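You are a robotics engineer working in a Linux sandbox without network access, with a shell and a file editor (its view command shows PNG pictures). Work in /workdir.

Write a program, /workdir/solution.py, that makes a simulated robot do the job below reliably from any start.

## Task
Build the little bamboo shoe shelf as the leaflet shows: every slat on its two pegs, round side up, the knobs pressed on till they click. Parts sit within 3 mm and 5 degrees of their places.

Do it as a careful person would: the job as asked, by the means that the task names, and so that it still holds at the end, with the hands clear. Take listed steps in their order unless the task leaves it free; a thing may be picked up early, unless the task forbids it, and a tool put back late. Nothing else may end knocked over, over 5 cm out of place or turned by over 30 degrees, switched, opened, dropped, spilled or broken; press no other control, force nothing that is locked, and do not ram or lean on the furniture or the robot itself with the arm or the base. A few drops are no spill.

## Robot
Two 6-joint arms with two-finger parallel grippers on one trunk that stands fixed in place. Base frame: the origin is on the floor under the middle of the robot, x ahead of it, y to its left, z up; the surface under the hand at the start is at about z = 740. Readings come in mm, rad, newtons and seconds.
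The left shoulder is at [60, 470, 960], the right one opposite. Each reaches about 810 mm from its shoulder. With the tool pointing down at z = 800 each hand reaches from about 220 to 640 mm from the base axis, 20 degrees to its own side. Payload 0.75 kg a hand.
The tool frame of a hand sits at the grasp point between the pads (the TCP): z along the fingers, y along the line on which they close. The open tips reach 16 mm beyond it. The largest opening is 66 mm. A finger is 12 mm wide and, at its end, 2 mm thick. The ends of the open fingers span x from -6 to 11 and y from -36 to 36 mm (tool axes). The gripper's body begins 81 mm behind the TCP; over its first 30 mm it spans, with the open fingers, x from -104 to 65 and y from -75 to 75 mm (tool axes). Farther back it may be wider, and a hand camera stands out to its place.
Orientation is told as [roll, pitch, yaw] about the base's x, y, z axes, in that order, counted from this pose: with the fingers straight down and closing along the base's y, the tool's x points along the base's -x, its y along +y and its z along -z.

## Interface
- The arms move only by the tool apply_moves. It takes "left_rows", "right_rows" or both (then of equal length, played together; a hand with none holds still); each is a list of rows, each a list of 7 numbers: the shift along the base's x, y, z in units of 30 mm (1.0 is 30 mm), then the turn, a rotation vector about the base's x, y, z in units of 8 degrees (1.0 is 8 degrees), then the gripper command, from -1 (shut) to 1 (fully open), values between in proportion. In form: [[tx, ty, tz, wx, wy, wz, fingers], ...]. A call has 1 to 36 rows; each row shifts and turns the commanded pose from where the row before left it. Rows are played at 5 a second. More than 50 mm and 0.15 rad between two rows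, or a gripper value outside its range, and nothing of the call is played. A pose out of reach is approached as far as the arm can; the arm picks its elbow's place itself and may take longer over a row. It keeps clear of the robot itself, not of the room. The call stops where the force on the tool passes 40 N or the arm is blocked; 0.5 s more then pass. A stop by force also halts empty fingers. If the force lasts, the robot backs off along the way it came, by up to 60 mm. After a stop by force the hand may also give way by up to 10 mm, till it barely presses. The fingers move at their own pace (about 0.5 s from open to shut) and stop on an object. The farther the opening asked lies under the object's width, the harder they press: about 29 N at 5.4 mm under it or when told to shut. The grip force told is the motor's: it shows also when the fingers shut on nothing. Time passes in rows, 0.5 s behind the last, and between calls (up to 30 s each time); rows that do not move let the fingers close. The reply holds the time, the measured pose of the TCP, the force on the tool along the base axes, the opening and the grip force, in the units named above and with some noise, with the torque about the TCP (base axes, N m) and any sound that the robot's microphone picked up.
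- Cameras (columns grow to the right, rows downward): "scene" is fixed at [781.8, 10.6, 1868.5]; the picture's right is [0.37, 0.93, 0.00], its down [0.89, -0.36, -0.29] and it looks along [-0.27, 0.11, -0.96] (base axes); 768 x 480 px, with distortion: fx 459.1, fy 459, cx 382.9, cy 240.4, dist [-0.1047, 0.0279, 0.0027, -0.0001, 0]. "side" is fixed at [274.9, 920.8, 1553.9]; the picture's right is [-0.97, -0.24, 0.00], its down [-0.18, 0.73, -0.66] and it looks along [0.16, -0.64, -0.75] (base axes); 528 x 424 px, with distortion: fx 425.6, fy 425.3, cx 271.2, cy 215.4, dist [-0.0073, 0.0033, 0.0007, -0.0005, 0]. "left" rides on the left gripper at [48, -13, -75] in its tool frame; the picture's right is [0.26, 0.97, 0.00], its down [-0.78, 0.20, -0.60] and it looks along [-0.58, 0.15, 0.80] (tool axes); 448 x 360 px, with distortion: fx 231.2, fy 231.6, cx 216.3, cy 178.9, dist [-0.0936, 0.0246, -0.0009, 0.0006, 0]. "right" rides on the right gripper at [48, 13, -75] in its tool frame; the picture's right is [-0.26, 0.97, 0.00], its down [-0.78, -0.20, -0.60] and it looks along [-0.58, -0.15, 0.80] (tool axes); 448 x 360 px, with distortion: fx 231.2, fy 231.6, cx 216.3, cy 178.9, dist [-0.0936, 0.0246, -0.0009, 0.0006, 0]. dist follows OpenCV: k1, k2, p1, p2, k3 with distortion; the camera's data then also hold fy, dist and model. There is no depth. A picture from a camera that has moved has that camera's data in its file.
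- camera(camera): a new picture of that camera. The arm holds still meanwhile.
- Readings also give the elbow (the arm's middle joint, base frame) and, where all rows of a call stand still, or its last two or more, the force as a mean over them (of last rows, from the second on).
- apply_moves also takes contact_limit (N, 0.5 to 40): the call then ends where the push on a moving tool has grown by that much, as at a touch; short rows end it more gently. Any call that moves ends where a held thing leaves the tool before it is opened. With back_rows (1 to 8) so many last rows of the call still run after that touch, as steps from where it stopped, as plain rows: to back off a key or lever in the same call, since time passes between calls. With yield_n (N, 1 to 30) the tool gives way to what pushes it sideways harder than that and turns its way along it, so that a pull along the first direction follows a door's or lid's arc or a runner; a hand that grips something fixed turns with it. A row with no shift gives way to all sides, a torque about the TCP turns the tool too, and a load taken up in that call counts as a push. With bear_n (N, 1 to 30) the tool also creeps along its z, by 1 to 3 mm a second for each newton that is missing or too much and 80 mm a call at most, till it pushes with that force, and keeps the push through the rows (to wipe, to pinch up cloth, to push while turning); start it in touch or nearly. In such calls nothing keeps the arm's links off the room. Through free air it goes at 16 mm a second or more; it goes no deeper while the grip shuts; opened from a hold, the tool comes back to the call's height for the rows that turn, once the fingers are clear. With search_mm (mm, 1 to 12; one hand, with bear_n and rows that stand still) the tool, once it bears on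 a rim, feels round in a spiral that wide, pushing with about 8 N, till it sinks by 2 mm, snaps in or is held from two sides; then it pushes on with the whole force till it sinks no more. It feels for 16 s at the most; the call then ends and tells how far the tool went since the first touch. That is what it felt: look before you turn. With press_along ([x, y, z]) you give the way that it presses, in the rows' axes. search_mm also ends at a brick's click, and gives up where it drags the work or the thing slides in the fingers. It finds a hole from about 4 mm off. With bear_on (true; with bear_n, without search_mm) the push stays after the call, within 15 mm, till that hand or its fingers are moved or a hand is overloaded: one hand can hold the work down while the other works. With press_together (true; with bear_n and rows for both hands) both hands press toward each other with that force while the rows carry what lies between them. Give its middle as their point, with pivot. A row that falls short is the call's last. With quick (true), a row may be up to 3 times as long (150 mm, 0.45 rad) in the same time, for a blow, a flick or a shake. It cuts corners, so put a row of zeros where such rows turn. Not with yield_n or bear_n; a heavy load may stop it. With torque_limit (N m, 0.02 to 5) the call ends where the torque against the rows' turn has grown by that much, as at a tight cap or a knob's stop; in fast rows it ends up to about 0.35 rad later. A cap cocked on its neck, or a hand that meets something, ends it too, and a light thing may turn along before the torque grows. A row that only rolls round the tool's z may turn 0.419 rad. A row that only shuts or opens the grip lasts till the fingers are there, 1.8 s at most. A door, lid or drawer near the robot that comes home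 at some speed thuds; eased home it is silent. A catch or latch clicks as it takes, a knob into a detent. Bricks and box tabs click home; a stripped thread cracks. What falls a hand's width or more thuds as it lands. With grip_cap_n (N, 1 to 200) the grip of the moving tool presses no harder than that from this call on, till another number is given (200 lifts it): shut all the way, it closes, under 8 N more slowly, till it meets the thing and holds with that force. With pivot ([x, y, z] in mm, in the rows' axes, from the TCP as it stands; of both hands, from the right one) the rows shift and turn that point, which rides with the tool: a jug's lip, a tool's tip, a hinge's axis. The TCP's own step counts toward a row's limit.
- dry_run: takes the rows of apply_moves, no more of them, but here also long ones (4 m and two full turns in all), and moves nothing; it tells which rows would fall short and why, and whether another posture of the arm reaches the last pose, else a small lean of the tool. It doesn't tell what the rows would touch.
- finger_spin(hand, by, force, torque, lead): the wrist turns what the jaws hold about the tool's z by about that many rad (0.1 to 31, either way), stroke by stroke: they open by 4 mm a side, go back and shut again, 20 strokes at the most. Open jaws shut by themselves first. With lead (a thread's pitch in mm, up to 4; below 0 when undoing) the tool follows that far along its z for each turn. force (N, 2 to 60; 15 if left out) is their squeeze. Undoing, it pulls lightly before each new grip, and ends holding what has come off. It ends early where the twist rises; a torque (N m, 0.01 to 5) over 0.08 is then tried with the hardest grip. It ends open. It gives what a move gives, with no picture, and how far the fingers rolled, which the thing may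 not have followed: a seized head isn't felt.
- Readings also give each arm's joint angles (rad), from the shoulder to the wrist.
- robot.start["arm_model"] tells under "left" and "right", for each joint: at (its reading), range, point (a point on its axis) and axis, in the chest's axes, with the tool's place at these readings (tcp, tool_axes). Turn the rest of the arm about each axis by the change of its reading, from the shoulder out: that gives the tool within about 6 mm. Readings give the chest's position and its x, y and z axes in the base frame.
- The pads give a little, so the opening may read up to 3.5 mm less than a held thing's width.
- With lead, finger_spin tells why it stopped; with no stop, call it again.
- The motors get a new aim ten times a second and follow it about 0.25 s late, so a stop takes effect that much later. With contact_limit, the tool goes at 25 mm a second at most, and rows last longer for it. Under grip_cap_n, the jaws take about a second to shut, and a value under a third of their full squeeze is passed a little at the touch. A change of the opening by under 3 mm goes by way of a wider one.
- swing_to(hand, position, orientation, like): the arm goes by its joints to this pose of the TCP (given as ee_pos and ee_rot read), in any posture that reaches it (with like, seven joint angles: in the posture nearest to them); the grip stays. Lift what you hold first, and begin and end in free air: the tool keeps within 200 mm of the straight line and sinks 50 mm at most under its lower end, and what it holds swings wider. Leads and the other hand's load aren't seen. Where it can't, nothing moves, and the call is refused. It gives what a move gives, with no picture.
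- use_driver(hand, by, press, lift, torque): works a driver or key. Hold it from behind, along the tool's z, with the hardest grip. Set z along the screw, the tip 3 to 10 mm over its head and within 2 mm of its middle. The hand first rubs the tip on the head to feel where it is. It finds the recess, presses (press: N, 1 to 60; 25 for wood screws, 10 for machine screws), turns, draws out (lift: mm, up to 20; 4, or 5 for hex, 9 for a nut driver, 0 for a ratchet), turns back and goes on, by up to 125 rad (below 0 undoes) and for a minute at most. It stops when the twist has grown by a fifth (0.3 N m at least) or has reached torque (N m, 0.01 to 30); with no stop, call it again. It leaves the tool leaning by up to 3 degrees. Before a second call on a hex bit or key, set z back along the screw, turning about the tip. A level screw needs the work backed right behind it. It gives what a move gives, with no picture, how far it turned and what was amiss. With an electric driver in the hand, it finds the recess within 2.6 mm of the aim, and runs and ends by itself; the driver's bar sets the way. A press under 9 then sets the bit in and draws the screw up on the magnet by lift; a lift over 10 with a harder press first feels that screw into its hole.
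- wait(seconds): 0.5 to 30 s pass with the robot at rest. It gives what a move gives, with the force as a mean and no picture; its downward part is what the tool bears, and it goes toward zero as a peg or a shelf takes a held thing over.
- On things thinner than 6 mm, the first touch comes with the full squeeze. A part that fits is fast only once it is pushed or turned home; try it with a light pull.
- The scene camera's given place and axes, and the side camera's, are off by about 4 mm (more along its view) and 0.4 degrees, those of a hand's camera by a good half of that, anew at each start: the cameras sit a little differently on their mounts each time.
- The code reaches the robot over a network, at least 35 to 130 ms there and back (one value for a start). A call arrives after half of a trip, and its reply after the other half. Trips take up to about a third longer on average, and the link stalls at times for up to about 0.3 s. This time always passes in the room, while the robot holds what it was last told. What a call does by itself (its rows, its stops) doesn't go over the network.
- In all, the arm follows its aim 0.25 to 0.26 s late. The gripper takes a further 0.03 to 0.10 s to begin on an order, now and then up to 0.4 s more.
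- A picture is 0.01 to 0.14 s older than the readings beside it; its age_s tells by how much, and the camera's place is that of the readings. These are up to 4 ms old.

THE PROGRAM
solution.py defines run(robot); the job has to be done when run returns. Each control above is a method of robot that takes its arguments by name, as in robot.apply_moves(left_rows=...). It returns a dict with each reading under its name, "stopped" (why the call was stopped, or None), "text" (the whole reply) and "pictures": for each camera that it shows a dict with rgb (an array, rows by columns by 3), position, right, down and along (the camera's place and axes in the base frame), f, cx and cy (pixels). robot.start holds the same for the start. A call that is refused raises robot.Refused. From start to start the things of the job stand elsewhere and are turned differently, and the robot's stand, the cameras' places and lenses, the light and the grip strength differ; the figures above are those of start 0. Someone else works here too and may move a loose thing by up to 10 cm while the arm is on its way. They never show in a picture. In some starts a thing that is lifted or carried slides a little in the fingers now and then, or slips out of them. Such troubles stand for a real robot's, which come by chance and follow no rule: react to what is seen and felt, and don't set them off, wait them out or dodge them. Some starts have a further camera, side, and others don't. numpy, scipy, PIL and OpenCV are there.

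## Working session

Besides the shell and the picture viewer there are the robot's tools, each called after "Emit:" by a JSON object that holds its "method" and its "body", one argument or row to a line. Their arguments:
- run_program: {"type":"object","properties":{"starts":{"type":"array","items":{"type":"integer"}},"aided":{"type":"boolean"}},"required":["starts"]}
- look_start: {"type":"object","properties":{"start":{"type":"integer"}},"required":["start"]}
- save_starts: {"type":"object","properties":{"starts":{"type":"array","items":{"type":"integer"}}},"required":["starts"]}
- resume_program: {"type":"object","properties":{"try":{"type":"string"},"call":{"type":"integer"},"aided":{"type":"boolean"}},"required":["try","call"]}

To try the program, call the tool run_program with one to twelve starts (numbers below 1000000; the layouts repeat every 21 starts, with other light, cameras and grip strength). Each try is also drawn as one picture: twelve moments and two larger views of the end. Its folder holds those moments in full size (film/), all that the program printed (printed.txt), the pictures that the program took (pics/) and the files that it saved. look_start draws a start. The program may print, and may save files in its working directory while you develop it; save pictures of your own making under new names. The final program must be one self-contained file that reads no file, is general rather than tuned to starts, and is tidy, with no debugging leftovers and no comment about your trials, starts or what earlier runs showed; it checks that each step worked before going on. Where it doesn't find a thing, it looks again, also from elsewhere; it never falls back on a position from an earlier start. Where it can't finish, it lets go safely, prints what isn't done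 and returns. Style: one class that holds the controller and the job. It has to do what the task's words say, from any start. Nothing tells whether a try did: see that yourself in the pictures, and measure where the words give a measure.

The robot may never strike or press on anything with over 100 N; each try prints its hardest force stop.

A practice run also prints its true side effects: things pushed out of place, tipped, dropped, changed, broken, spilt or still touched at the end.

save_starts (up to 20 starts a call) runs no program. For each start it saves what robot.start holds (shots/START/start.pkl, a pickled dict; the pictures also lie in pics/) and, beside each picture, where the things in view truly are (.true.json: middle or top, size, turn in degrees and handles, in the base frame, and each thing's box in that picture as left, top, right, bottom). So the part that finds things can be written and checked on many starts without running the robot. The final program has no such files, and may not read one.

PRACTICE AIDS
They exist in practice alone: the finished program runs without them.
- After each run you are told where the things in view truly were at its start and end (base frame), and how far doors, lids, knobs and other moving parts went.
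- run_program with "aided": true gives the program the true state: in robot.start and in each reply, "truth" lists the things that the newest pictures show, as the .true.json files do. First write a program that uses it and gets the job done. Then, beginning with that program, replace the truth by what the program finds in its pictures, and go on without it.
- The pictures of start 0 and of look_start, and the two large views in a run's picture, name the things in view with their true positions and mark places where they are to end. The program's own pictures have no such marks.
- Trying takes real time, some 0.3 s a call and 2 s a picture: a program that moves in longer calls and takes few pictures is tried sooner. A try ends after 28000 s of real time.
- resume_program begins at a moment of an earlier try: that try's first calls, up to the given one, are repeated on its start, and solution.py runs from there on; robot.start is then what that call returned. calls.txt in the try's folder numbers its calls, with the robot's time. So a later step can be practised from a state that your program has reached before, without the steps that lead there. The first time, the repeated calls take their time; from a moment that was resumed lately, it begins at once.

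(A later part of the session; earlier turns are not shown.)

```bash
cd /workdir && cat src/a_geometry.py src/b_vision.py
```

```text
"""Builds the little bamboo shoe shelf with two soft arms.

The arms' readings are too rough for pegs and holes, so every picture is compared, edge by edge,
with models of the parts. One Kalman filter keeps the poses of the parts, the mounts of the cameras
and the errors of the arms. Lengths are in mm, angles in rad, poses are 4 x 4 matrices.
"""
from itertools import product
from types import SimpleNamespace as Record

import cv2
import numpy as np
from numpy.linalg import inv, norm, solve
from scipy.ndimage import gaussian_filter1d
from scipy.optimize import linear_sum_assignment
from scipy.spatial import ConvexHull
from scipy.spatial.transform import Rotation

X, Y, Z = range(3)
DEG = np.pi / 180
TABLE_Z = 740.0

# A part's origin is the middle of its underside. Slats run along x, rails along y, posts along z.
RAIL_X, HOLE_Y, PEG_PITCH = 68.0, 145.0, 50.0
FRAME_TOP, RAIL_TOP, SLAT_TOP, PEG_LENGTH = 35.8, 19.8, 8.4, 10.3
POST_FOOT, POST_SHOULDER, POST_LENGTH = 18.0, 128.0, 163.5
HOLDER_PITCH, HOLDER_TOP = 56.0, 25.0
WIDTH = {"slat": 23.4, "rail": 26.5, "post": 23.1, "knob": 22.5}
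MARKS = {"slat": [(-RAIL_X, 0, 0), (RAIL_X, 0, 0)], "rail": [(0, -HOLE_Y, 0), (0, HOLE_Y, 0)],
         "post": [(0, 0, 0)], "knob": [(0, 0, 0)]}

UPPER_ARM, ELBOW_OFFSET, FOREARM, HAND_LENGTH = 300.0, 59.5, 300.0, 199.7
STRAIGHT_ELBOW = np.arctan2(ELBOW_OFFSET, UPPER_ARM)
JOINT_LOW = np.array([-2.9, -1.4, STRAIGHT_ELBOW + 0.33, -2.9, 0.08, -2.98])
JOINT_HIGH = np.array([2.9, 1.19, 2.9, 2.9, 2.13, 2.98])
JOINT_SLACK = np.array([0.06, 0.01, 0.06, 0.06, 0.05, 0.05])
FRICTION = np.array([3.3, 21, 6, 3, 4, 5]) / 1000
RUN_UP = np.array([4, 14, 9, 7, 7, 7]) / 1000
FULL_OPENING = 66.0


# ---------------------------------------------------------------- poses

def shift(x=0.0, y=0.0, z=0.0):
    """Translation; like most helpers here it also takes arrays and then gives a stack of poses."""
    pose = np.zeros(np.broadcast(x, y, z).shape + (4, 4)) + np.eye(4)
    pose[..., X, 3], pose[..., Y, 3], pose[..., Z, 3] = x, y, z
    return pose


def turn(axis, angle):
    pose = shift(np.zeros(np.shape(angle)))
    i, j = (axis + 1) % 3, (axis + 2) % 3
    pose[..., i, i] = pose[..., j, j] = np.cos(angle)
    pose[..., j, i], pose[..., i, j] = np.sin(angle), -np.sin(angle)
    return pose


def flat(x, y, yaw, z=TABLE_Z):
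    return shift(x, y, z) @ turn(Z, yaw)


def heading(pose):
    return np.arctan2(pose[1, 0] - pose[0, 1], pose[0, 0] + pose[1, 1])


def apply(pose, points):
    return np.asarray(points, float) @ np.swapaxes(pose[..., :3, :3], -1, -2) + pose[..., None, :3, 3]


def nudge(pose, step):
    """Shifts a pose by step[:3] and turns it about its own origin by the rotation vector step[3:]."""
    step = np.asarray(step, float)
    result = shift(*(pose[:3, 3] + step[..., :3]).T)
    result[..., :3, :3] = Rotation.from_rotvec(step[..., 3:]).as_matrix() @ pose[:3, :3]
    return result


def gap(goal, pose):
    """The step that nudges pose onto goal."""
    return np.r_[goal[:3, 3] - pose[:3, 3], Rotation.from_matrix(goal[:3, :3] @ pose[:3, :3].T).as_rotvec()]


def to_twist(point, axes=np.eye(3)):
    """Maps a small step, taken at a point in the given axes, to a twist about the base's origin."""
    return np.block([[axes, np.cross(point, axes.T).T], [np.zeros((3, 3)), axes]])


def unit(vectors):
    return vectors / norm(vectors, axis=-1, keepdims=True)


# ---------------------------------------------------------------- arm

def links(angles):
    """Frames of the six joints and of the tool, seen from the shoulder."""
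    offsets = [shift(), shift(), shift(ELBOW_OFFSET, 0, UPPER_ARM), shift(z=FOREARM), shift(), shift()]
    frames = [shift()]
    for offset, axis, angle in zip(offsets, (Z, Y, Y, Z, Y, Z), np.moveaxis(angles, -1, 0)):
        frames.append(frames[-1] @ offset @ turn(axis, angle))
    return frames[1:] + [frames[-1] @ shift(z=HAND_LENGTH)]


def joint_angles(tool):
    """Angles, elbow up, that give this tool pose as seen from the shoulder."""
    x, y, z = np.moveaxis(tool[..., :3, 3] - HAND_LENGTH * tool[..., :3, 2], -1, 0)
    upper = np.hypot(UPPER_ARM, ELBOW_OFFSET)
    bend = np.arccos(np.clip((x * x + y * y + z * z - upper ** 2 - FOREARM ** 2) / (2 * upper * FOREARM), -1, 1))
    waist = np.arctan2(y, x)
    lean = np.arctan2(np.hypot(x, y), z) - np.arctan2(FOREARM * np.sin(bend), upper + FOREARM * np.cos(bend))
    wrist = turn(Y, -lean - bend) @ turn(Z, -waist) @ tool
    return np.stack([waist, lean - STRAIGHT_ELBOW, bend + STRAIGHT_ELBOW,
                     np.arctan2(wrist[..., 1, 2], wrist[..., 0, 2]), np.arccos(np.clip(wrist[..., 2, 2], -1, 1)),
                     np.arctan2(wrist[..., 2, 1], -wrist[..., 2, 0])], -1)


def joint_axes(frames):
    return [frame[..., :3, axis] for frame, axis in zip(frames, (Z, Y, Y, Z, Y, Z))]


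def gravity_torques(angles):
    """Rough torques (N m) that the arm's own weight puts on its joints."""
    frames = links(angles)
    places, axes = np.stack([frame[..., :3, 3] for frame in frames[:6]], -2), np.stack(joint_axes(frames), -2)
    centres = np.stack([places[..., 1:3, :].mean(-2), places[..., 2:4, :].mean(-2), places[..., 4, :],
                        apply(frames[6], [[-10, 0, -85]])[..., 0, :]], -2)
    borne = 0.00981 * np.array([0.8, 0.8, 0.6, 0.55]) * (np.arange(6)[:, None] <= [1, 2, 4, 5])
    levers = borne @ centres - borne.sum(1)[:, None] * places
    return axes[..., Y] * levers[..., X] - axes[..., X] * levers[..., Y]


def hand_balls(side, opening):
    """Balls (x, y, z, radius, margin wanted) that cover a hand, in its tool frame."""
    finger = [(x, y, z, radius, 1) for xs, y, z, radius in (
        ((0, 8), 1, 15.5, 1), ((-1.5, 8.5), 2.6, 9, 2.2), ((-3, 8.5), 4.5, 2, 3.5), ((-4.5, 9), 6.5, -7, 4.5),
        ((-7, 10.5), 9, -19, 6), ((-12, 13), 13, -34, 9), ((-15, 18), 14, -56, 12)) for x in xs]
    balls = [(x, way * (y + opening / 2), z, radius, margin) for x, y, z, radius, margin in finger for way in (-1, 1)]
    balls += [(x, y, -91, 20, 5) for x in (-12, 12) for y in (-60, -30, 0, 30, 60)]
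    balls += [(-82, 0, -103, 30, 5), (-50, 0, -100, 22, 5), (53, -13 * side, -82, 20, 5), (35, -13 * side, -98, 18, 5)]
    return np.array(balls + [(0, 0, z, 42, 8) for z in (-135, -168, -200)], float)


def ball_gaps(centres, radii, boxes):
    """Distance of each ball from the nearest of the boxes (pose, half size), up to 40."""
    points = np.ascontiguousarray(centres.reshape(-1, 3).T, np.float32)
    nearest = np.full(points.shape[1], 1000, np.float32)
    low, high = points.min(1) - 40 - radii.max(), points.max(1) + 40 + radii.max()
    for pose, half in boxes:
        extent = np.abs(pose[:3, :3]) @ half
        if (pose[:3, 3] + extent > low).all() and (pose[:3, 3] - extent < high).all():
            back = inv(pose).astype(np.float32)
            beyond = np.abs(back[:3, :3] @ points + back[:3, 3:]) - half.astype(np.float32)[:, None]
            outside = np.sqrt(np.square(np.maximum(beyond, 0)).sum(0))
            nearest = np.minimum(nearest, outside + np.minimum(beyond.max(0), 0))
    return np.minimum(nearest.reshape(centres.shape[:-1]) - radii, 40)


# ---------------------------------------------------------------- ways to hold the parts

PAD = np.array([3.8, 0, 12.0])
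FINGER_END = 16.5
BACK_OFF = 55.0
RELAY_COST = 8.0
UPSIDE_DOWN = shift(z=SLAT_TOP) @ turn(X, np.pi)


def grasp_table(kind):
    """Tool poses in the part's frame, as approached and as held once the jaws have squared the part up.

    A tilt turns the tool about its closing line; a skew or lean turns that line, for parts at the edge of reach.
    Set aside, one finger wedges itself between the part and its neighbour.
    """
    def mix(offsets, tilts, skews=(0,), leans=(0,), asides=(0,)):
        return [*product(offsets, tilts, skews, leans, asides)]

    tilts = (-36, -24, -12, 0, 12, 24, 33, 40)
    options = {
        "slat": mix(range(-60, 61, 15), tilts) + mix(range(-60, 61, 15), (-24, 0, 24, 33), asides=(-5.5, 5.5))
        + mix(range(-60, 61, 30), (-36, 24, 33, 40), skews=(-44, -32, -20, 20, 32, 44)),
        "rail": mix(range(-75, 76, 15), tilts)
        + mix(range(-75, 76, 25), (-36, 24, 33, 40), leans=(-18, -12, -6, 6, 12, 18)),
        "post": mix([112], (-74, -66, -56, -46, 0, 10, 19)) + mix([95], (0, 12, 24)) + mix([78], (12, 24, 32))
        + mix([112], (-74, -66, -56), asides=(-5.5, 5.5)),
        "knob": mix([10], (-36, -24, -12, 0, 12, 24, 32, 38)) + mix([16], (-58, -50, -42, 44, 47))
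        + mix([19], (49, 51, 53, 55)) + mix([12], (-58, -24, 0, 24), asides=(-5.5, 5.5)),
    }[kind]
    offset, tilt, skew, lean, aside = (np.array(options) * [1, DEG, DEG, DEG, 1]).T
    opening = (WIDTH[kind] + 12 * np.abs(np.sin(skew))) / np.cos(skew) + 11
    down = turn(Y, np.pi - tilt)
    if kind in ("post", "knob"):
        held = shift(z=offset) @ down @ shift(*-PAD)
        approach = held @ shift(y=aside)
        cost = np.square(tilt / 0.5) if kind == "knob" else np.square(tilt / 0.7) + (112 - offset) / 40
    else:
        rail = kind == "rail"
        spot = turn(Z, np.pi / 2 * rail) @ shift(offset, 0, 1.2 + 2 * rail + 5 * abs(np.sin(tilt)))
        tip = down @ shift(-PAD[X], 0, -FINGER_END)
        held = spot @ tip
        approach = spot @ shift(0, aside, opening / 2 * np.abs(np.sin(lean))) @ turn(Z, skew) @ turn(X, lean) @ tip
        cost = np.square(tilt / 0.45) + np.square((offset + 30 * (not rail)) / 45)
        cost += 3 * ((skew != 0) | (lean != 0)) + np.square(skew / 0.4) + np.square(lean / 0.15)
    spins = turn(Z, np.arange(0, 360, {"post": 15, "knob": 7.5}.get(kind, 180)) * DEG)
    # Seen at a low angle, a rail hides its posts.
    blind = np.square(np.maximum(tilt - 0.2, 0) / 0.13) * (kind == "rail")
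    return Record(approach=approach, held=held, opening=opening, cost=cost + 8 * (aside != 0), blind=blind, spins=spins,
                  offset=offset, tilt=tilt, skew=skew, aside=aside, rough=(skew != 0) | (lean != 0) | (aside != 0))


def rests(kind):
    """The ways in which a dropped part may lie, with its middle over the origin."""
    if kind == "post":
        return turn(Z, [0, np.pi]) @ shift(-72, 0, 11.85) @ turn(Y, np.pi / 2)
    if kind == "knob":
        return [shift(), *turn(Z, np.arange(0, 360, 30) * DEG) @ shift(-12, 0, 11.73) @ turn(Y, np.pi / 2)]
    return [shift(), UPSIDE_DOWN] if kind == "slat" else [shift()]


# ---------------------------------------------------------------- models of the parts

TABLE, DARK, LIGHT, PEG, HOLE, POST, KNOB, BLOCK, FINGER, LINE = range(10)
COLOURS = np.array([(128, 128, 128), (125, 62, 27), (200, 142, 60), (167, 130, 77), (32, 20, 12),
                    (150, 88, 32), (62, 38, 30), (170, 132, 82), (34, 34, 34), (32, 20, 12)], float)


def contrast(inner, outer):
    """Channel weights that best tell two colours apart under changing light; zeros if they look alike."""
    spread = sum(colour[:, :, None] * colour[:, None] for colour in (inner, outer)) / 16 + 64 * np.eye(3) + 64
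    weights = solve(spread, (inner - outer)[..., None])[..., 0]
    strength = (weights * (inner - outer)).sum(1, keepdims=True)
    return weights * (strength > 3) / np.maximum(strength, 3)


def lathe(profile, x=0.0, y=0.0, z=0.0, sides=16):
    stretch = 2 / (1 + np.cos(np.pi / sides))
    return np.array([(x + stretch * radius * np.cos(angle), y + stretch * radius * np.sin(angle), z + height)
                     for radius, height in profile for angle in np.arange(sides) * 2 * np.pi / sides])


def beam(profile, half_length, axis, across=0.0, z=0.0):
    points = np.array([(end * half_length, across + side * width, z + height)
                       for width, height in profile for side in (-1, 1) for end in (-1, 1)])
    return points if axis == X else points[:, [1, 0, 2]]


def rail_solids(x=0.0, z=0.0):
    profile = [(12.6, 0), (13.23, 0.64), (13.23, 13.5), (12.3, 16.2), (10.6, 17.3), (2, 19.6)]
    holes = [(lathe([(6.4, 19.5), (6.4, 19.7)], x, end * HOLE_Y, z, 20), HOLE) for end in (-1, 1)]
    pegs = [(lathe([(2.82, 18.8), (2.82, 28.1), (2.0, 30.05)], x, k * PEG_PITCH, z, 12), PEG) for k in range(-2, 3)]
    return [(beam(profile, 161.5, Y, x, z), DARK)] + holes + pegs


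def finger_solids(way):
    blade = [(x, y, 16) for x in (-1.1, 8.7) for y in (0, 1.8)]
    blade += [(x, y, -38) for x in (-19.4, 20.5) for y in (4.7, 21.8)]
    root = [(x, y, z) for x, z in ((22, -34), (30, -45), (30, -58), (24, -90), (-27, -90), (-27, -50), (-21, -34))
            for y in (4, 25)]
    return [(np.array(blade) * [1, way, 1], FINGER), (np.array(root, float) * [1, way, 1], None)]


def box_balls(centre, half):
    """Balls (x, y, z, radius, margin wanted) in a row along a box."""
    radius, way = np.median(half), np.eye(3)[half.argmax()]
    length = half.max() - radius
    return [(*(centre + way * at), radius, 2) for at in np.linspace(-length, length, 2 + int(length / 9))]


def model(solids, boxes=()):
    """A shape made of convex solids (corners, material), with points along all edges that may show.

    A solid without material only hides things; light bamboo has dark ends. The boxes (centre, half size) are what the hands avoid.
    """
    shape = Record(solids=[], boxes=np.array(boxes, float).reshape(-1, 2, 3))
    samples = []
    for number, (corners, material) in enumerate(solids):
        hull = ConvexHull(corners)
        centre = (corners.min(0) + corners.max(0)) / 2
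        shape.solids.append(Record(planes=np.unique(hull.equations.round(4), axis=0), corners=corners,
                                   centre=centre, radius=norm(corners - centre, axis=1).max(),
                                   material=FINGER if material is None else material))
        normals, girth = hull.equations[:, :3], np.median(np.ptp(corners, axis=0))
        for face, corner in product(range(len(normals)), range(3)):
            other = hull.neighbors[face, corner]
            start, end = corners[np.delete(hull.simplices[face], corner)]
            length = norm(end - start)
            if material is not None and other > face and length > 0.5 and normals[face] @ normals[other] < 0.99999:
                count = max(1, round(length / 1.5))
                sides = [DARK if material == LIGHT and abs(normals[k, X]) > 0.99 else material for k in (face, other)]
                samples += [np.r_[start + (k + 0.5) / count * (end - start), (end - start) / length,
                                  normals[face], normals[other], number, *sides, girth] for k in range(count)]
    shape.samples, shape.balls = np.array(samples), np.array([ball for box in shape.boxes for ball in box_balls(*box)])
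    return shape


def models():
    cross_bar = [(14, 0), (14.6, 0.64), (14.6, 11.2), (12.7, 13.2), (9.3, 14.1)]
    slat = [(11.7, 0), (11.7, 5.03), (10.05, 6.8), (7, 7.7), (2, 8.37)]
    post = [(lathe([(11.85, POST_FOOT), (11.85, 126.2)], sides=24), POST),
            (lathe([(10.9, 127.6), (10.9, 127.7)], sides=24), KNOB),
            (lathe([(12.15, 87.05), (12.15, 87.15)], sides=24), LINE),
< truncated lines 299-306 >
...                                                     ((0, way * HOLE_Y, 8), (94, 15, 8)))]),
        "rail": model(rail_solids(), [((0, 0, 10), (13.3, 162, 10)), ((0, 0, 25), (3, 103, 5))]),
        "slat": model([(beam(slat, 84.8, X), LIGHT)]
                      + [(lathe([(3.33, -0.15), (3.33, 0.15)], end * RAIL_X, z=z), HOLE) for end in (-1, 1) for z in (0, 8.35)],
                      [((0, 0, 4.2), (85, 11.7, 4.2))]),
        "post": model(post, [((0, 0, 72), (11.5, 11.5, 54)), ((0, 0, 82), (5.4, 5.4, 82))]),
        "knob": model([(lathe([(11.73, 0), (11.73, 19.5), (7.05, 26)], sides=24), KNOB)],
                      [((0, 0, 13), (11.4, 11.4, 13))]),
        "holder": model([(beam([(33.7, 0), (33.7, HOLDER_TOP)], 111, Y), BLOCK)], [((0, 0, 12.5), (34, 111, 12.5))]),
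        "finger-": model(finger_solids(-1)),
        "finger+": model(finger_solids(1)),
    }


# ---------------------------------------------------------------- pictures

def camera_pose(picture):
    left, _, right = np.linalg.svd(np.c_[picture["right"], picture["down"], picture["along"]])
    pose = shift(*picture["position"])
    pose[:3, :3] = left @ right
    return pose


def project(picture, points):
    """Pixels of points given in the camera's frame; those behind it or far aside land off the picture."""
    depth = np.maximum(points[..., 2], 1.0)
    x, y = (np.clip(points[..., axis] / depth, -1.6, 1.6) for axis in (X, Y))
    k1, k2, p1, p2, k3 = picture.get("dist", np.zeros(5))
    r2 = x * x + y * y
    radial = 1 + k1 * r2 + k2 * r2 ** 2 + k3 * r2 ** 3
    column = picture["f"] * (x * radial + 2 * p1 * x * y + p2 * (r2 + 2 * x * x)) + picture["cx"]
    row = picture.get("fy", picture["f"]) * (y * radial + p1 * (r2 + 2 * y * y) + 2 * p2 * x * y) + picture["cy"]
    return np.where(((points[..., 2] > 12) & (r2 < 2.2))[..., None], np.stack([column, row], -1), -1000.0)


def inside(picture, pixels, border=0):
    return ((pixels >= border) & (pixels <= np.array(picture["rgb"].shape[1::-1]) - 1 - border)).all(-1)


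def sample(image, pixels):
    pixels = pixels.astype(np.float32)
    return cv2.remap(image, pixels[..., 0], pixels[..., 1], cv2.INTER_LINEAR, borderMode=cv2.BORDER_REPLICATE)


def balanced(picture, camera):
    """The picture scaled so that the table is middle grey, and the colours that the materials then have."""
    image = picture["rgb"].astype(np.float32)
    pixels = project(picture, apply(inv(camera), [*product(range(270, 690, 12), range(-500, 600, 12), [TABLE_Z])]))
    columns, rows = pixels[inside(picture, pixels)].astype(int).T
    colours = image[rows, columns]
    colours = colours[(np.ptp(colours, axis=1) < 0.25 * colours.max(1)) & (colours.max(1) > 65)]
    table = np.median(colours, axis=0) if len(colours) > 20 else np.percentile(image, 70, axis=(0, 1))
    # Where the table is burnt out, the black fingers tell the exposure.
    exposure = np.where(table < 250, table / 128, max(2.0, np.percentile(image, 10) / 32))
    return image * (128 / table).astype(np.float32), np.minimum(COLOURS * exposure, 255) * 128 / table


def first_hits(eye, rays, owners, scene):
    """Distance and material of the first solid along each ray, apart from the ray's own solid."""
    depth, material = np.full(len(rays), 1e5), np.full(len(rays), TABLE)
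    for number, (shape, pose) in enumerate(scene):
        origin, ways = apply(inv(pose), [eye])[0], rays @ pose[:3, :3]
        for index, solid in enumerate(shape.solids):
            centre = solid.centre - origin
            near = centre @ centre - (ways @ centre) ** 2 < solid.radius ** 2
            near = np.flatnonzero(near & (owners != 100 * number + index))
            if len(near):
                slope = ways[near] @ solid.planes[:, :3].T + 1e-12
                reach = -(solid.planes[:, :3] @ origin + solid.planes[:, 3]) / slope
                enter, leave = np.where(slope < 0, reach, 0).max(1), np.where(slope >= 0, reach, 1e5).min(1)
                hit = (enter < leave) & (enter < depth[near])
                depth[near[hit]], material[near[hit]] = enter[hit], solid.material
    return depth.reshape(3, -1), material.reshape(3, -1)


def pick_out(edges, which):
    return Record(**{name: values[which] for name, values in vars(edges).items()})


def outline(view, camera, scene, spacing=3, only=None):
    """Points on the visible outlines of the scene's (shape, pose) pairs, some pixels apart."""
    picture, rows = view.picture, [np.zeros((0, 16))]
    for number, (shape, pose) in enumerate(scene):
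        if only is None or number in only:
            relative = inv(camera) @ pose
            sight = shape.samples[:, :3] - inv(relative)[:3, 3]
            first, second = ((sight * shape.samples[:, k:k + 3]).sum(1) < 0 for k in (6, 9))
            rim = (first != second) & (shape.samples[:, 15] * picture["f"] > 4 * norm(sight, axis=1))
            found, outward = shape.samples[rim], unit(np.cross(shape.samples[rim, 3:6], sight[rim]))
            outward *= np.sign((outward * (found[:, 6:9] + found[:, 9:12])).sum(1))[:, None]
            rows.append(np.c_[found[:, :3], apply(relative, found[:, :3]), found[:, 3:6] @ relative[:3, :3].T,
                              outward @ relative[:3, :3].T, np.full(len(found), number), found[:, 12],
                              np.where(first[rim], found[:, 13], found[:, 14]), np.abs(found[:, 3:6]).argmax(1)])
    rows = np.vstack(rows)
    rows = rows[inside(picture, project(picture, rows[:, 3:6]), 5)]
    cells = np.c_[project(picture, rows[:, 3:6]) // spacing, rows[:, 12:14]]
    rows = rows[np.unique(cells @ [1e9, 1e6, 1e3, 1], return_index=True)[1]]
    local, seen, tangent, outward = rows[:, :3], rows[:, 3:6], rows[:, 6:9], rows[:, 9:12]
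    owner, solid, material, direction = rows[:, 12:].astype(int).T
    pixel, distance = project(picture, seen), norm(seen, axis=1)
    normal = unit(project(picture, seen + 0.05 * tangent) - pixel)[:, ::-1] * [1, -1]
    normal *= np.sign((normal * (project(picture, seen + 0.05 * outward) - pixel)).sum(1))[:, None]
    aside = outward * (2.5 * distance / picture["f"])[:, None]
    rays = unit(np.vstack([seen, seen + aside, seen - aside])) @ camera[:3, :3].T
    depth, behind = first_hits(camera[:3, 3], rays, np.tile(100 * owner + solid, 3), scene)
    weights = contrast(view.palette[material], view.palette[behind[1]])
    clear = (depth[0] > distance - 1.2) & (depth[1:].min(0) > distance * (1 - 7 / picture["f"]) - 6)
    # From close by, a knob's glossy side mirrors the table, which hides its lower rim.
    clear &= weights.any(1) & ((material != KNOB) | (local[:, Z] > 0.1) | (distance > 120))
    # Against a rail, one side of a peg can't be told from its shading.
    group = np.unique(100 * owner + solid, return_inverse=True)[1]
    lopsided = np.hypot(*(np.bincount(group, clear * way) for way in normal.T)) > 0.6 * np.bincount(group, clear)
    clear &= ~lopsided[group] | (material != PEG) | (behind[1] != DARK)
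    return pick_out(Record(local=local, pixel=pixel, normal=normal, weights=weights, owner=owner,
                           material=material, behind=behind[1], direction=direction, scale=picture["f"] / distance), clear)


def shaded(colours, seen):
    """The colours, dimmed to the brightness of those seen."""
    return colours * np.clip((seen * colours).sum(1) / np.square(colours).sum(1), 0.15, 1.2)[:, None]


def edge_offsets(view, edges, pixels, reach):
    """How far along its normal each edge really lies (pixels), and how clearly it shows (0 to 1)."""
    steps = np.arange(-4 - np.ceil(reach.max()), 5 + np.ceil(reach.max()))
    line = pixels[:, None] + steps[:, None] * edges.normal[:, None]
    tangent = edges.normal[:, None, ::-1] * [1, -1]
    colours = sum(sample(view.image, line + k * tangent) for k in (-1, 0, 1)) / 3
    each, inner, outer = np.arange(len(line)), view.palette[edges.material], view.palette[edges.behind]
    # Where only the table is expected behind an edge, anything may be there: go by the colour that is seen.
    seen = colours[each, np.searchsorted(steps, reach + 1.5)]
    outer = np.where(((edges.behind == TABLE) & contrast(inner, seen).any(1))[:, None], seen, outer)
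    in_shade = [shaded(colour, colours[:, np.searchsorted(steps, at)]) for colour, at in ((inner, -2), (outer, 2))]
    slope = -4 * gaussian_filter1d(colours, 1.0, axis=1, order=1, mode="nearest")
    drop = np.maximum(*((slope * contrast(*pair)[:, None]).sum(2) for pair in ((inner, outer), in_shade)))
    lines = edges.material == LINE
    drop[lines] = 8 * gaussian_filter1d(np.log(colours[lines].sum(2) + 20), 1.0, axis=1, order=2, mode="nearest")
    before, at, after, steps = drop[:, :-2], drop[:, 1:-1], drop[:, 2:], steps[1:-1]
    peak = (at >= before) & (at > after) & (at > 0.15) & (np.abs(steps) <= reach[:, None] + 0.5)
    score = peak * at * np.exp(-0.5 * (steps / reach[:, None]) ** 2)
    best = each, score.argmax(1)
    fraction = 0.5 * (before - after)[best] / np.minimum((before - 2 * at + after)[best], -1e-6)
    return steps[best[1]] + np.clip(fraction, -1, 1), (score[best] > 0) * np.minimum(at[best] / 0.8, 1)


def edge_scores(view, edges, pixels, blur):
    """How well the edges agree with the blurred picture, for each of many guesses at their pixels."""
    if blur not in view.gradients:
        view.gradients[blur] = np.gradient(cv2.GaussianBlur(view.image, (0, 0), blur), axis=(1, 0))
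    drop = -sum((sample(gradient, pixels) * (edges.weights * edges.normal[:, [axis]]).astype(np.float32)).sum(-1)
                for axis, gradient in enumerate(view.gradients[blur]))
    return (np.clip(2.5 * np.hypot(blur, 1.2) * drop, -0.3, 0.8) * inside(view.picture, pixels)).mean(-1)


def pixel_slopes(view, camera, points, normals):
    """How a twist of the points in the base frame moves their pixels along the normals."""
    seen = apply(inv(camera), points)
    pixels = project(view.picture, seen)
    slopes = np.stack([((project(view.picture, seen + 0.01 * axis) - pixels) * normals).sum(1) * 100
                       for axis in camera[:3, :3]], 1)
    return pixels, np.c_[slopes, np.cross(points, slopes)]


# ---------------------------------------------------------------- the table seen from above

CELL = 2.5
MAP_X, MAP_Y = np.mgrid[180:860:CELL, -780:780:CELL]
# Colour from above, height of the top, footprint (x, y, half x, half y) and the yaws to try.
PATTERNS = {
    "frame": ((135, 80, 50), 28, [(way * RAIL_X, 0, 13, 162) for way in (-1, 1)]
              + [(0, way * HOLE_Y, 94, 14) for way in (-1, 1)], np.arange(-40, 41, 2) * DEG),
    "holder": ((165, 122, 80), 25, [(0, 0, 34, 111)], np.arange(-90, 90, 4) * DEG),
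    "rail": ((135, 80, 50), 14, [(0, 0, 13, 162)], np.arange(-90, 90, 2) * DEG),
    "slat": ((200, 145, 84), 6, [(0, 0, 85, 11.7)], np.arange(-90, 90, 3) * DEG),
    "post": ((150, 95, 50), 14, [(0, 0, 55, 11.8)], np.arange(-90, 90, 4) * DEG),
    "knob": ((68, 44, 36), 15, [(0, 0, 10.5, 10.5)], [0.0]),
}


def map_pixels(view, camera, height):
    return project(view.picture, apply(inv(camera), np.dstack([MAP_X, MAP_Y, 0 * MAP_X + TABLE_Z + height])))


def likeness(image, colour):
    """How much each pixel looks like this colour, allowing for shade and gloss (0 to 1)."""
    error = image - colour
    spread = np.outer(colour, colour) / 36 + 18 ** 2 + 64 * np.eye(3)
    return np.exp(-(((error @ inv(spread)) * error).sum(-1) / 9) ** 2).astype(np.float32)


def on_map(array, points):
    cells = np.round((points[..., :2] - [MAP_X[0, 0], MAP_Y[0, 0]]) / CELL).astype(int)
    cells = np.clip(cells, 0, np.array(array.shape) - 1)
    return array[cells[..., 0], cells[..., 1]]


def footprint(rectangles, yaw, grow):
    """Mask of rectangles (x, y, half x, half y), grown and turned, with the origin in its middle."""
    cells = int(max(np.hypot(abs(x) + half_x, abs(y) + half_y) for x, y, half_x, half_y in rectangles) / CELL) + 8
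    u, v = np.mgrid[-cells:cells + 1, -cells:cells + 1] * CELL
    u, v = u * np.cos(yaw) + v * np.sin(yaw), v * np.cos(yaw) - u * np.sin(yaw)
    return np.any([(abs(u - x) <= half_x + grow) & (abs(v - y) <= half_y + grow)
                   for x, y, half_x, half_y in rectangles], axis=0)


def match(plan, rectangles, yaws, surround=1.0):
    """For each cell the best score, and its yaw, of a pattern that is filled inside and empty around."""
    best, best_yaw = np.full(plan.shape, -1.0), np.zeros(plan.shape)
    for yaw in yaws:
        core = footprint(rectangles, yaw, -2)
        ring = footprint(rectangles, yaw, 10) & ~footprint(rectangles, yaw, 4)
        kernel = (core / core.sum() - surround * ring / ring.sum()).astype(np.float32)
        score = cv2.filter2D(plan, -1, kernel, borderType=cv2.BORDER_CONSTANT)
        best_yaw[score > best], best = yaw, np.maximum(best, score)
    return best, best_yaw


def peaks(score, yaws, count, floor, apart=14):
    """Poses on the table at the highest peaks of a score."""
    score, poses = score.copy(), []
    while len(poses) < count and score.max() > floor:
        cell = np.unravel_index(score.argmax(), score.shape)
        poses.append(flat(MAP_X[cell], MAP_Y[cell], yaws[cell]))
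        score[np.hypot(MAP_X - MAP_X[cell], MAP_Y - MAP_Y[cell]) < apart] = -1
    return poses


def covered(view, camera, scene):
    """Mask of the picture's pixels that the scene's (shape, pose) pairs take up."""
    mask = np.zeros(view.image.shape[:2], np.float32)
    for shape, pose in scene:
        for solid in shape.solids:
            pixels = project(view.picture, apply(inv(camera) @ pose, solid.corners))
            if pixels.min() > -1000:
                cv2.fillConvexPoly(mask, cv2.convexHull(pixels.round().astype(np.int32)), 1)
    return mask


def leaflet_boxes(view, camera):
    """Boxes (pose, half size) for the white leaflets, which lean away from the robot."""
    pixels = map_pixels(view, camera, 16)
    image = sample(view.image, pixels)
    paper = (image.min(2) > 150) & (np.ptp(image, axis=2) < 0.26 * image.max(2)) & inside(view.picture, pixels)
    paper = cv2.morphologyEx((paper & (MAP_X > 560)).astype(np.uint8), cv2.MORPH_OPEN, np.ones((3, 3), np.uint8))
    boxes = []
    for contour in cv2.findContours(paper, cv2.RETR_EXTERNAL, cv2.CHAIN_APPROX_SIMPLE)[0]:
        hull = cv2.approxPolyDP(cv2.convexHull(contour), 3, True)[:, 0]
        corners = np.c_[MAP_X[hull[:, 1], 0], MAP_Y[0, hull[:, 0]]]
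        sides = [(a, b) for a, b in zip(corners, np.roll(corners, 1, 0))
                 if abs(b[1] - a[1]) > max(90, 1.5 * abs(b[0] - a[0])) and a[0] + b[0] < 2 * corners[:, 0].mean()]
        if sides and cv2.contourArea(hull) > 1200:
            a, b = max(sides, key=lambda side: norm(side[1] - side[0]))
            foot = flat(*(a + b) / 2, np.arctan((a[0] - b[0]) / (b[1] - a[1])), TABLE_Z + 16)
            boxes.append((foot @ turn(Y, 30 * DEG) @ shift(12, 0, 140), np.array([16, norm(b - a) / 2 + 8, 160])))
    return boxes
```

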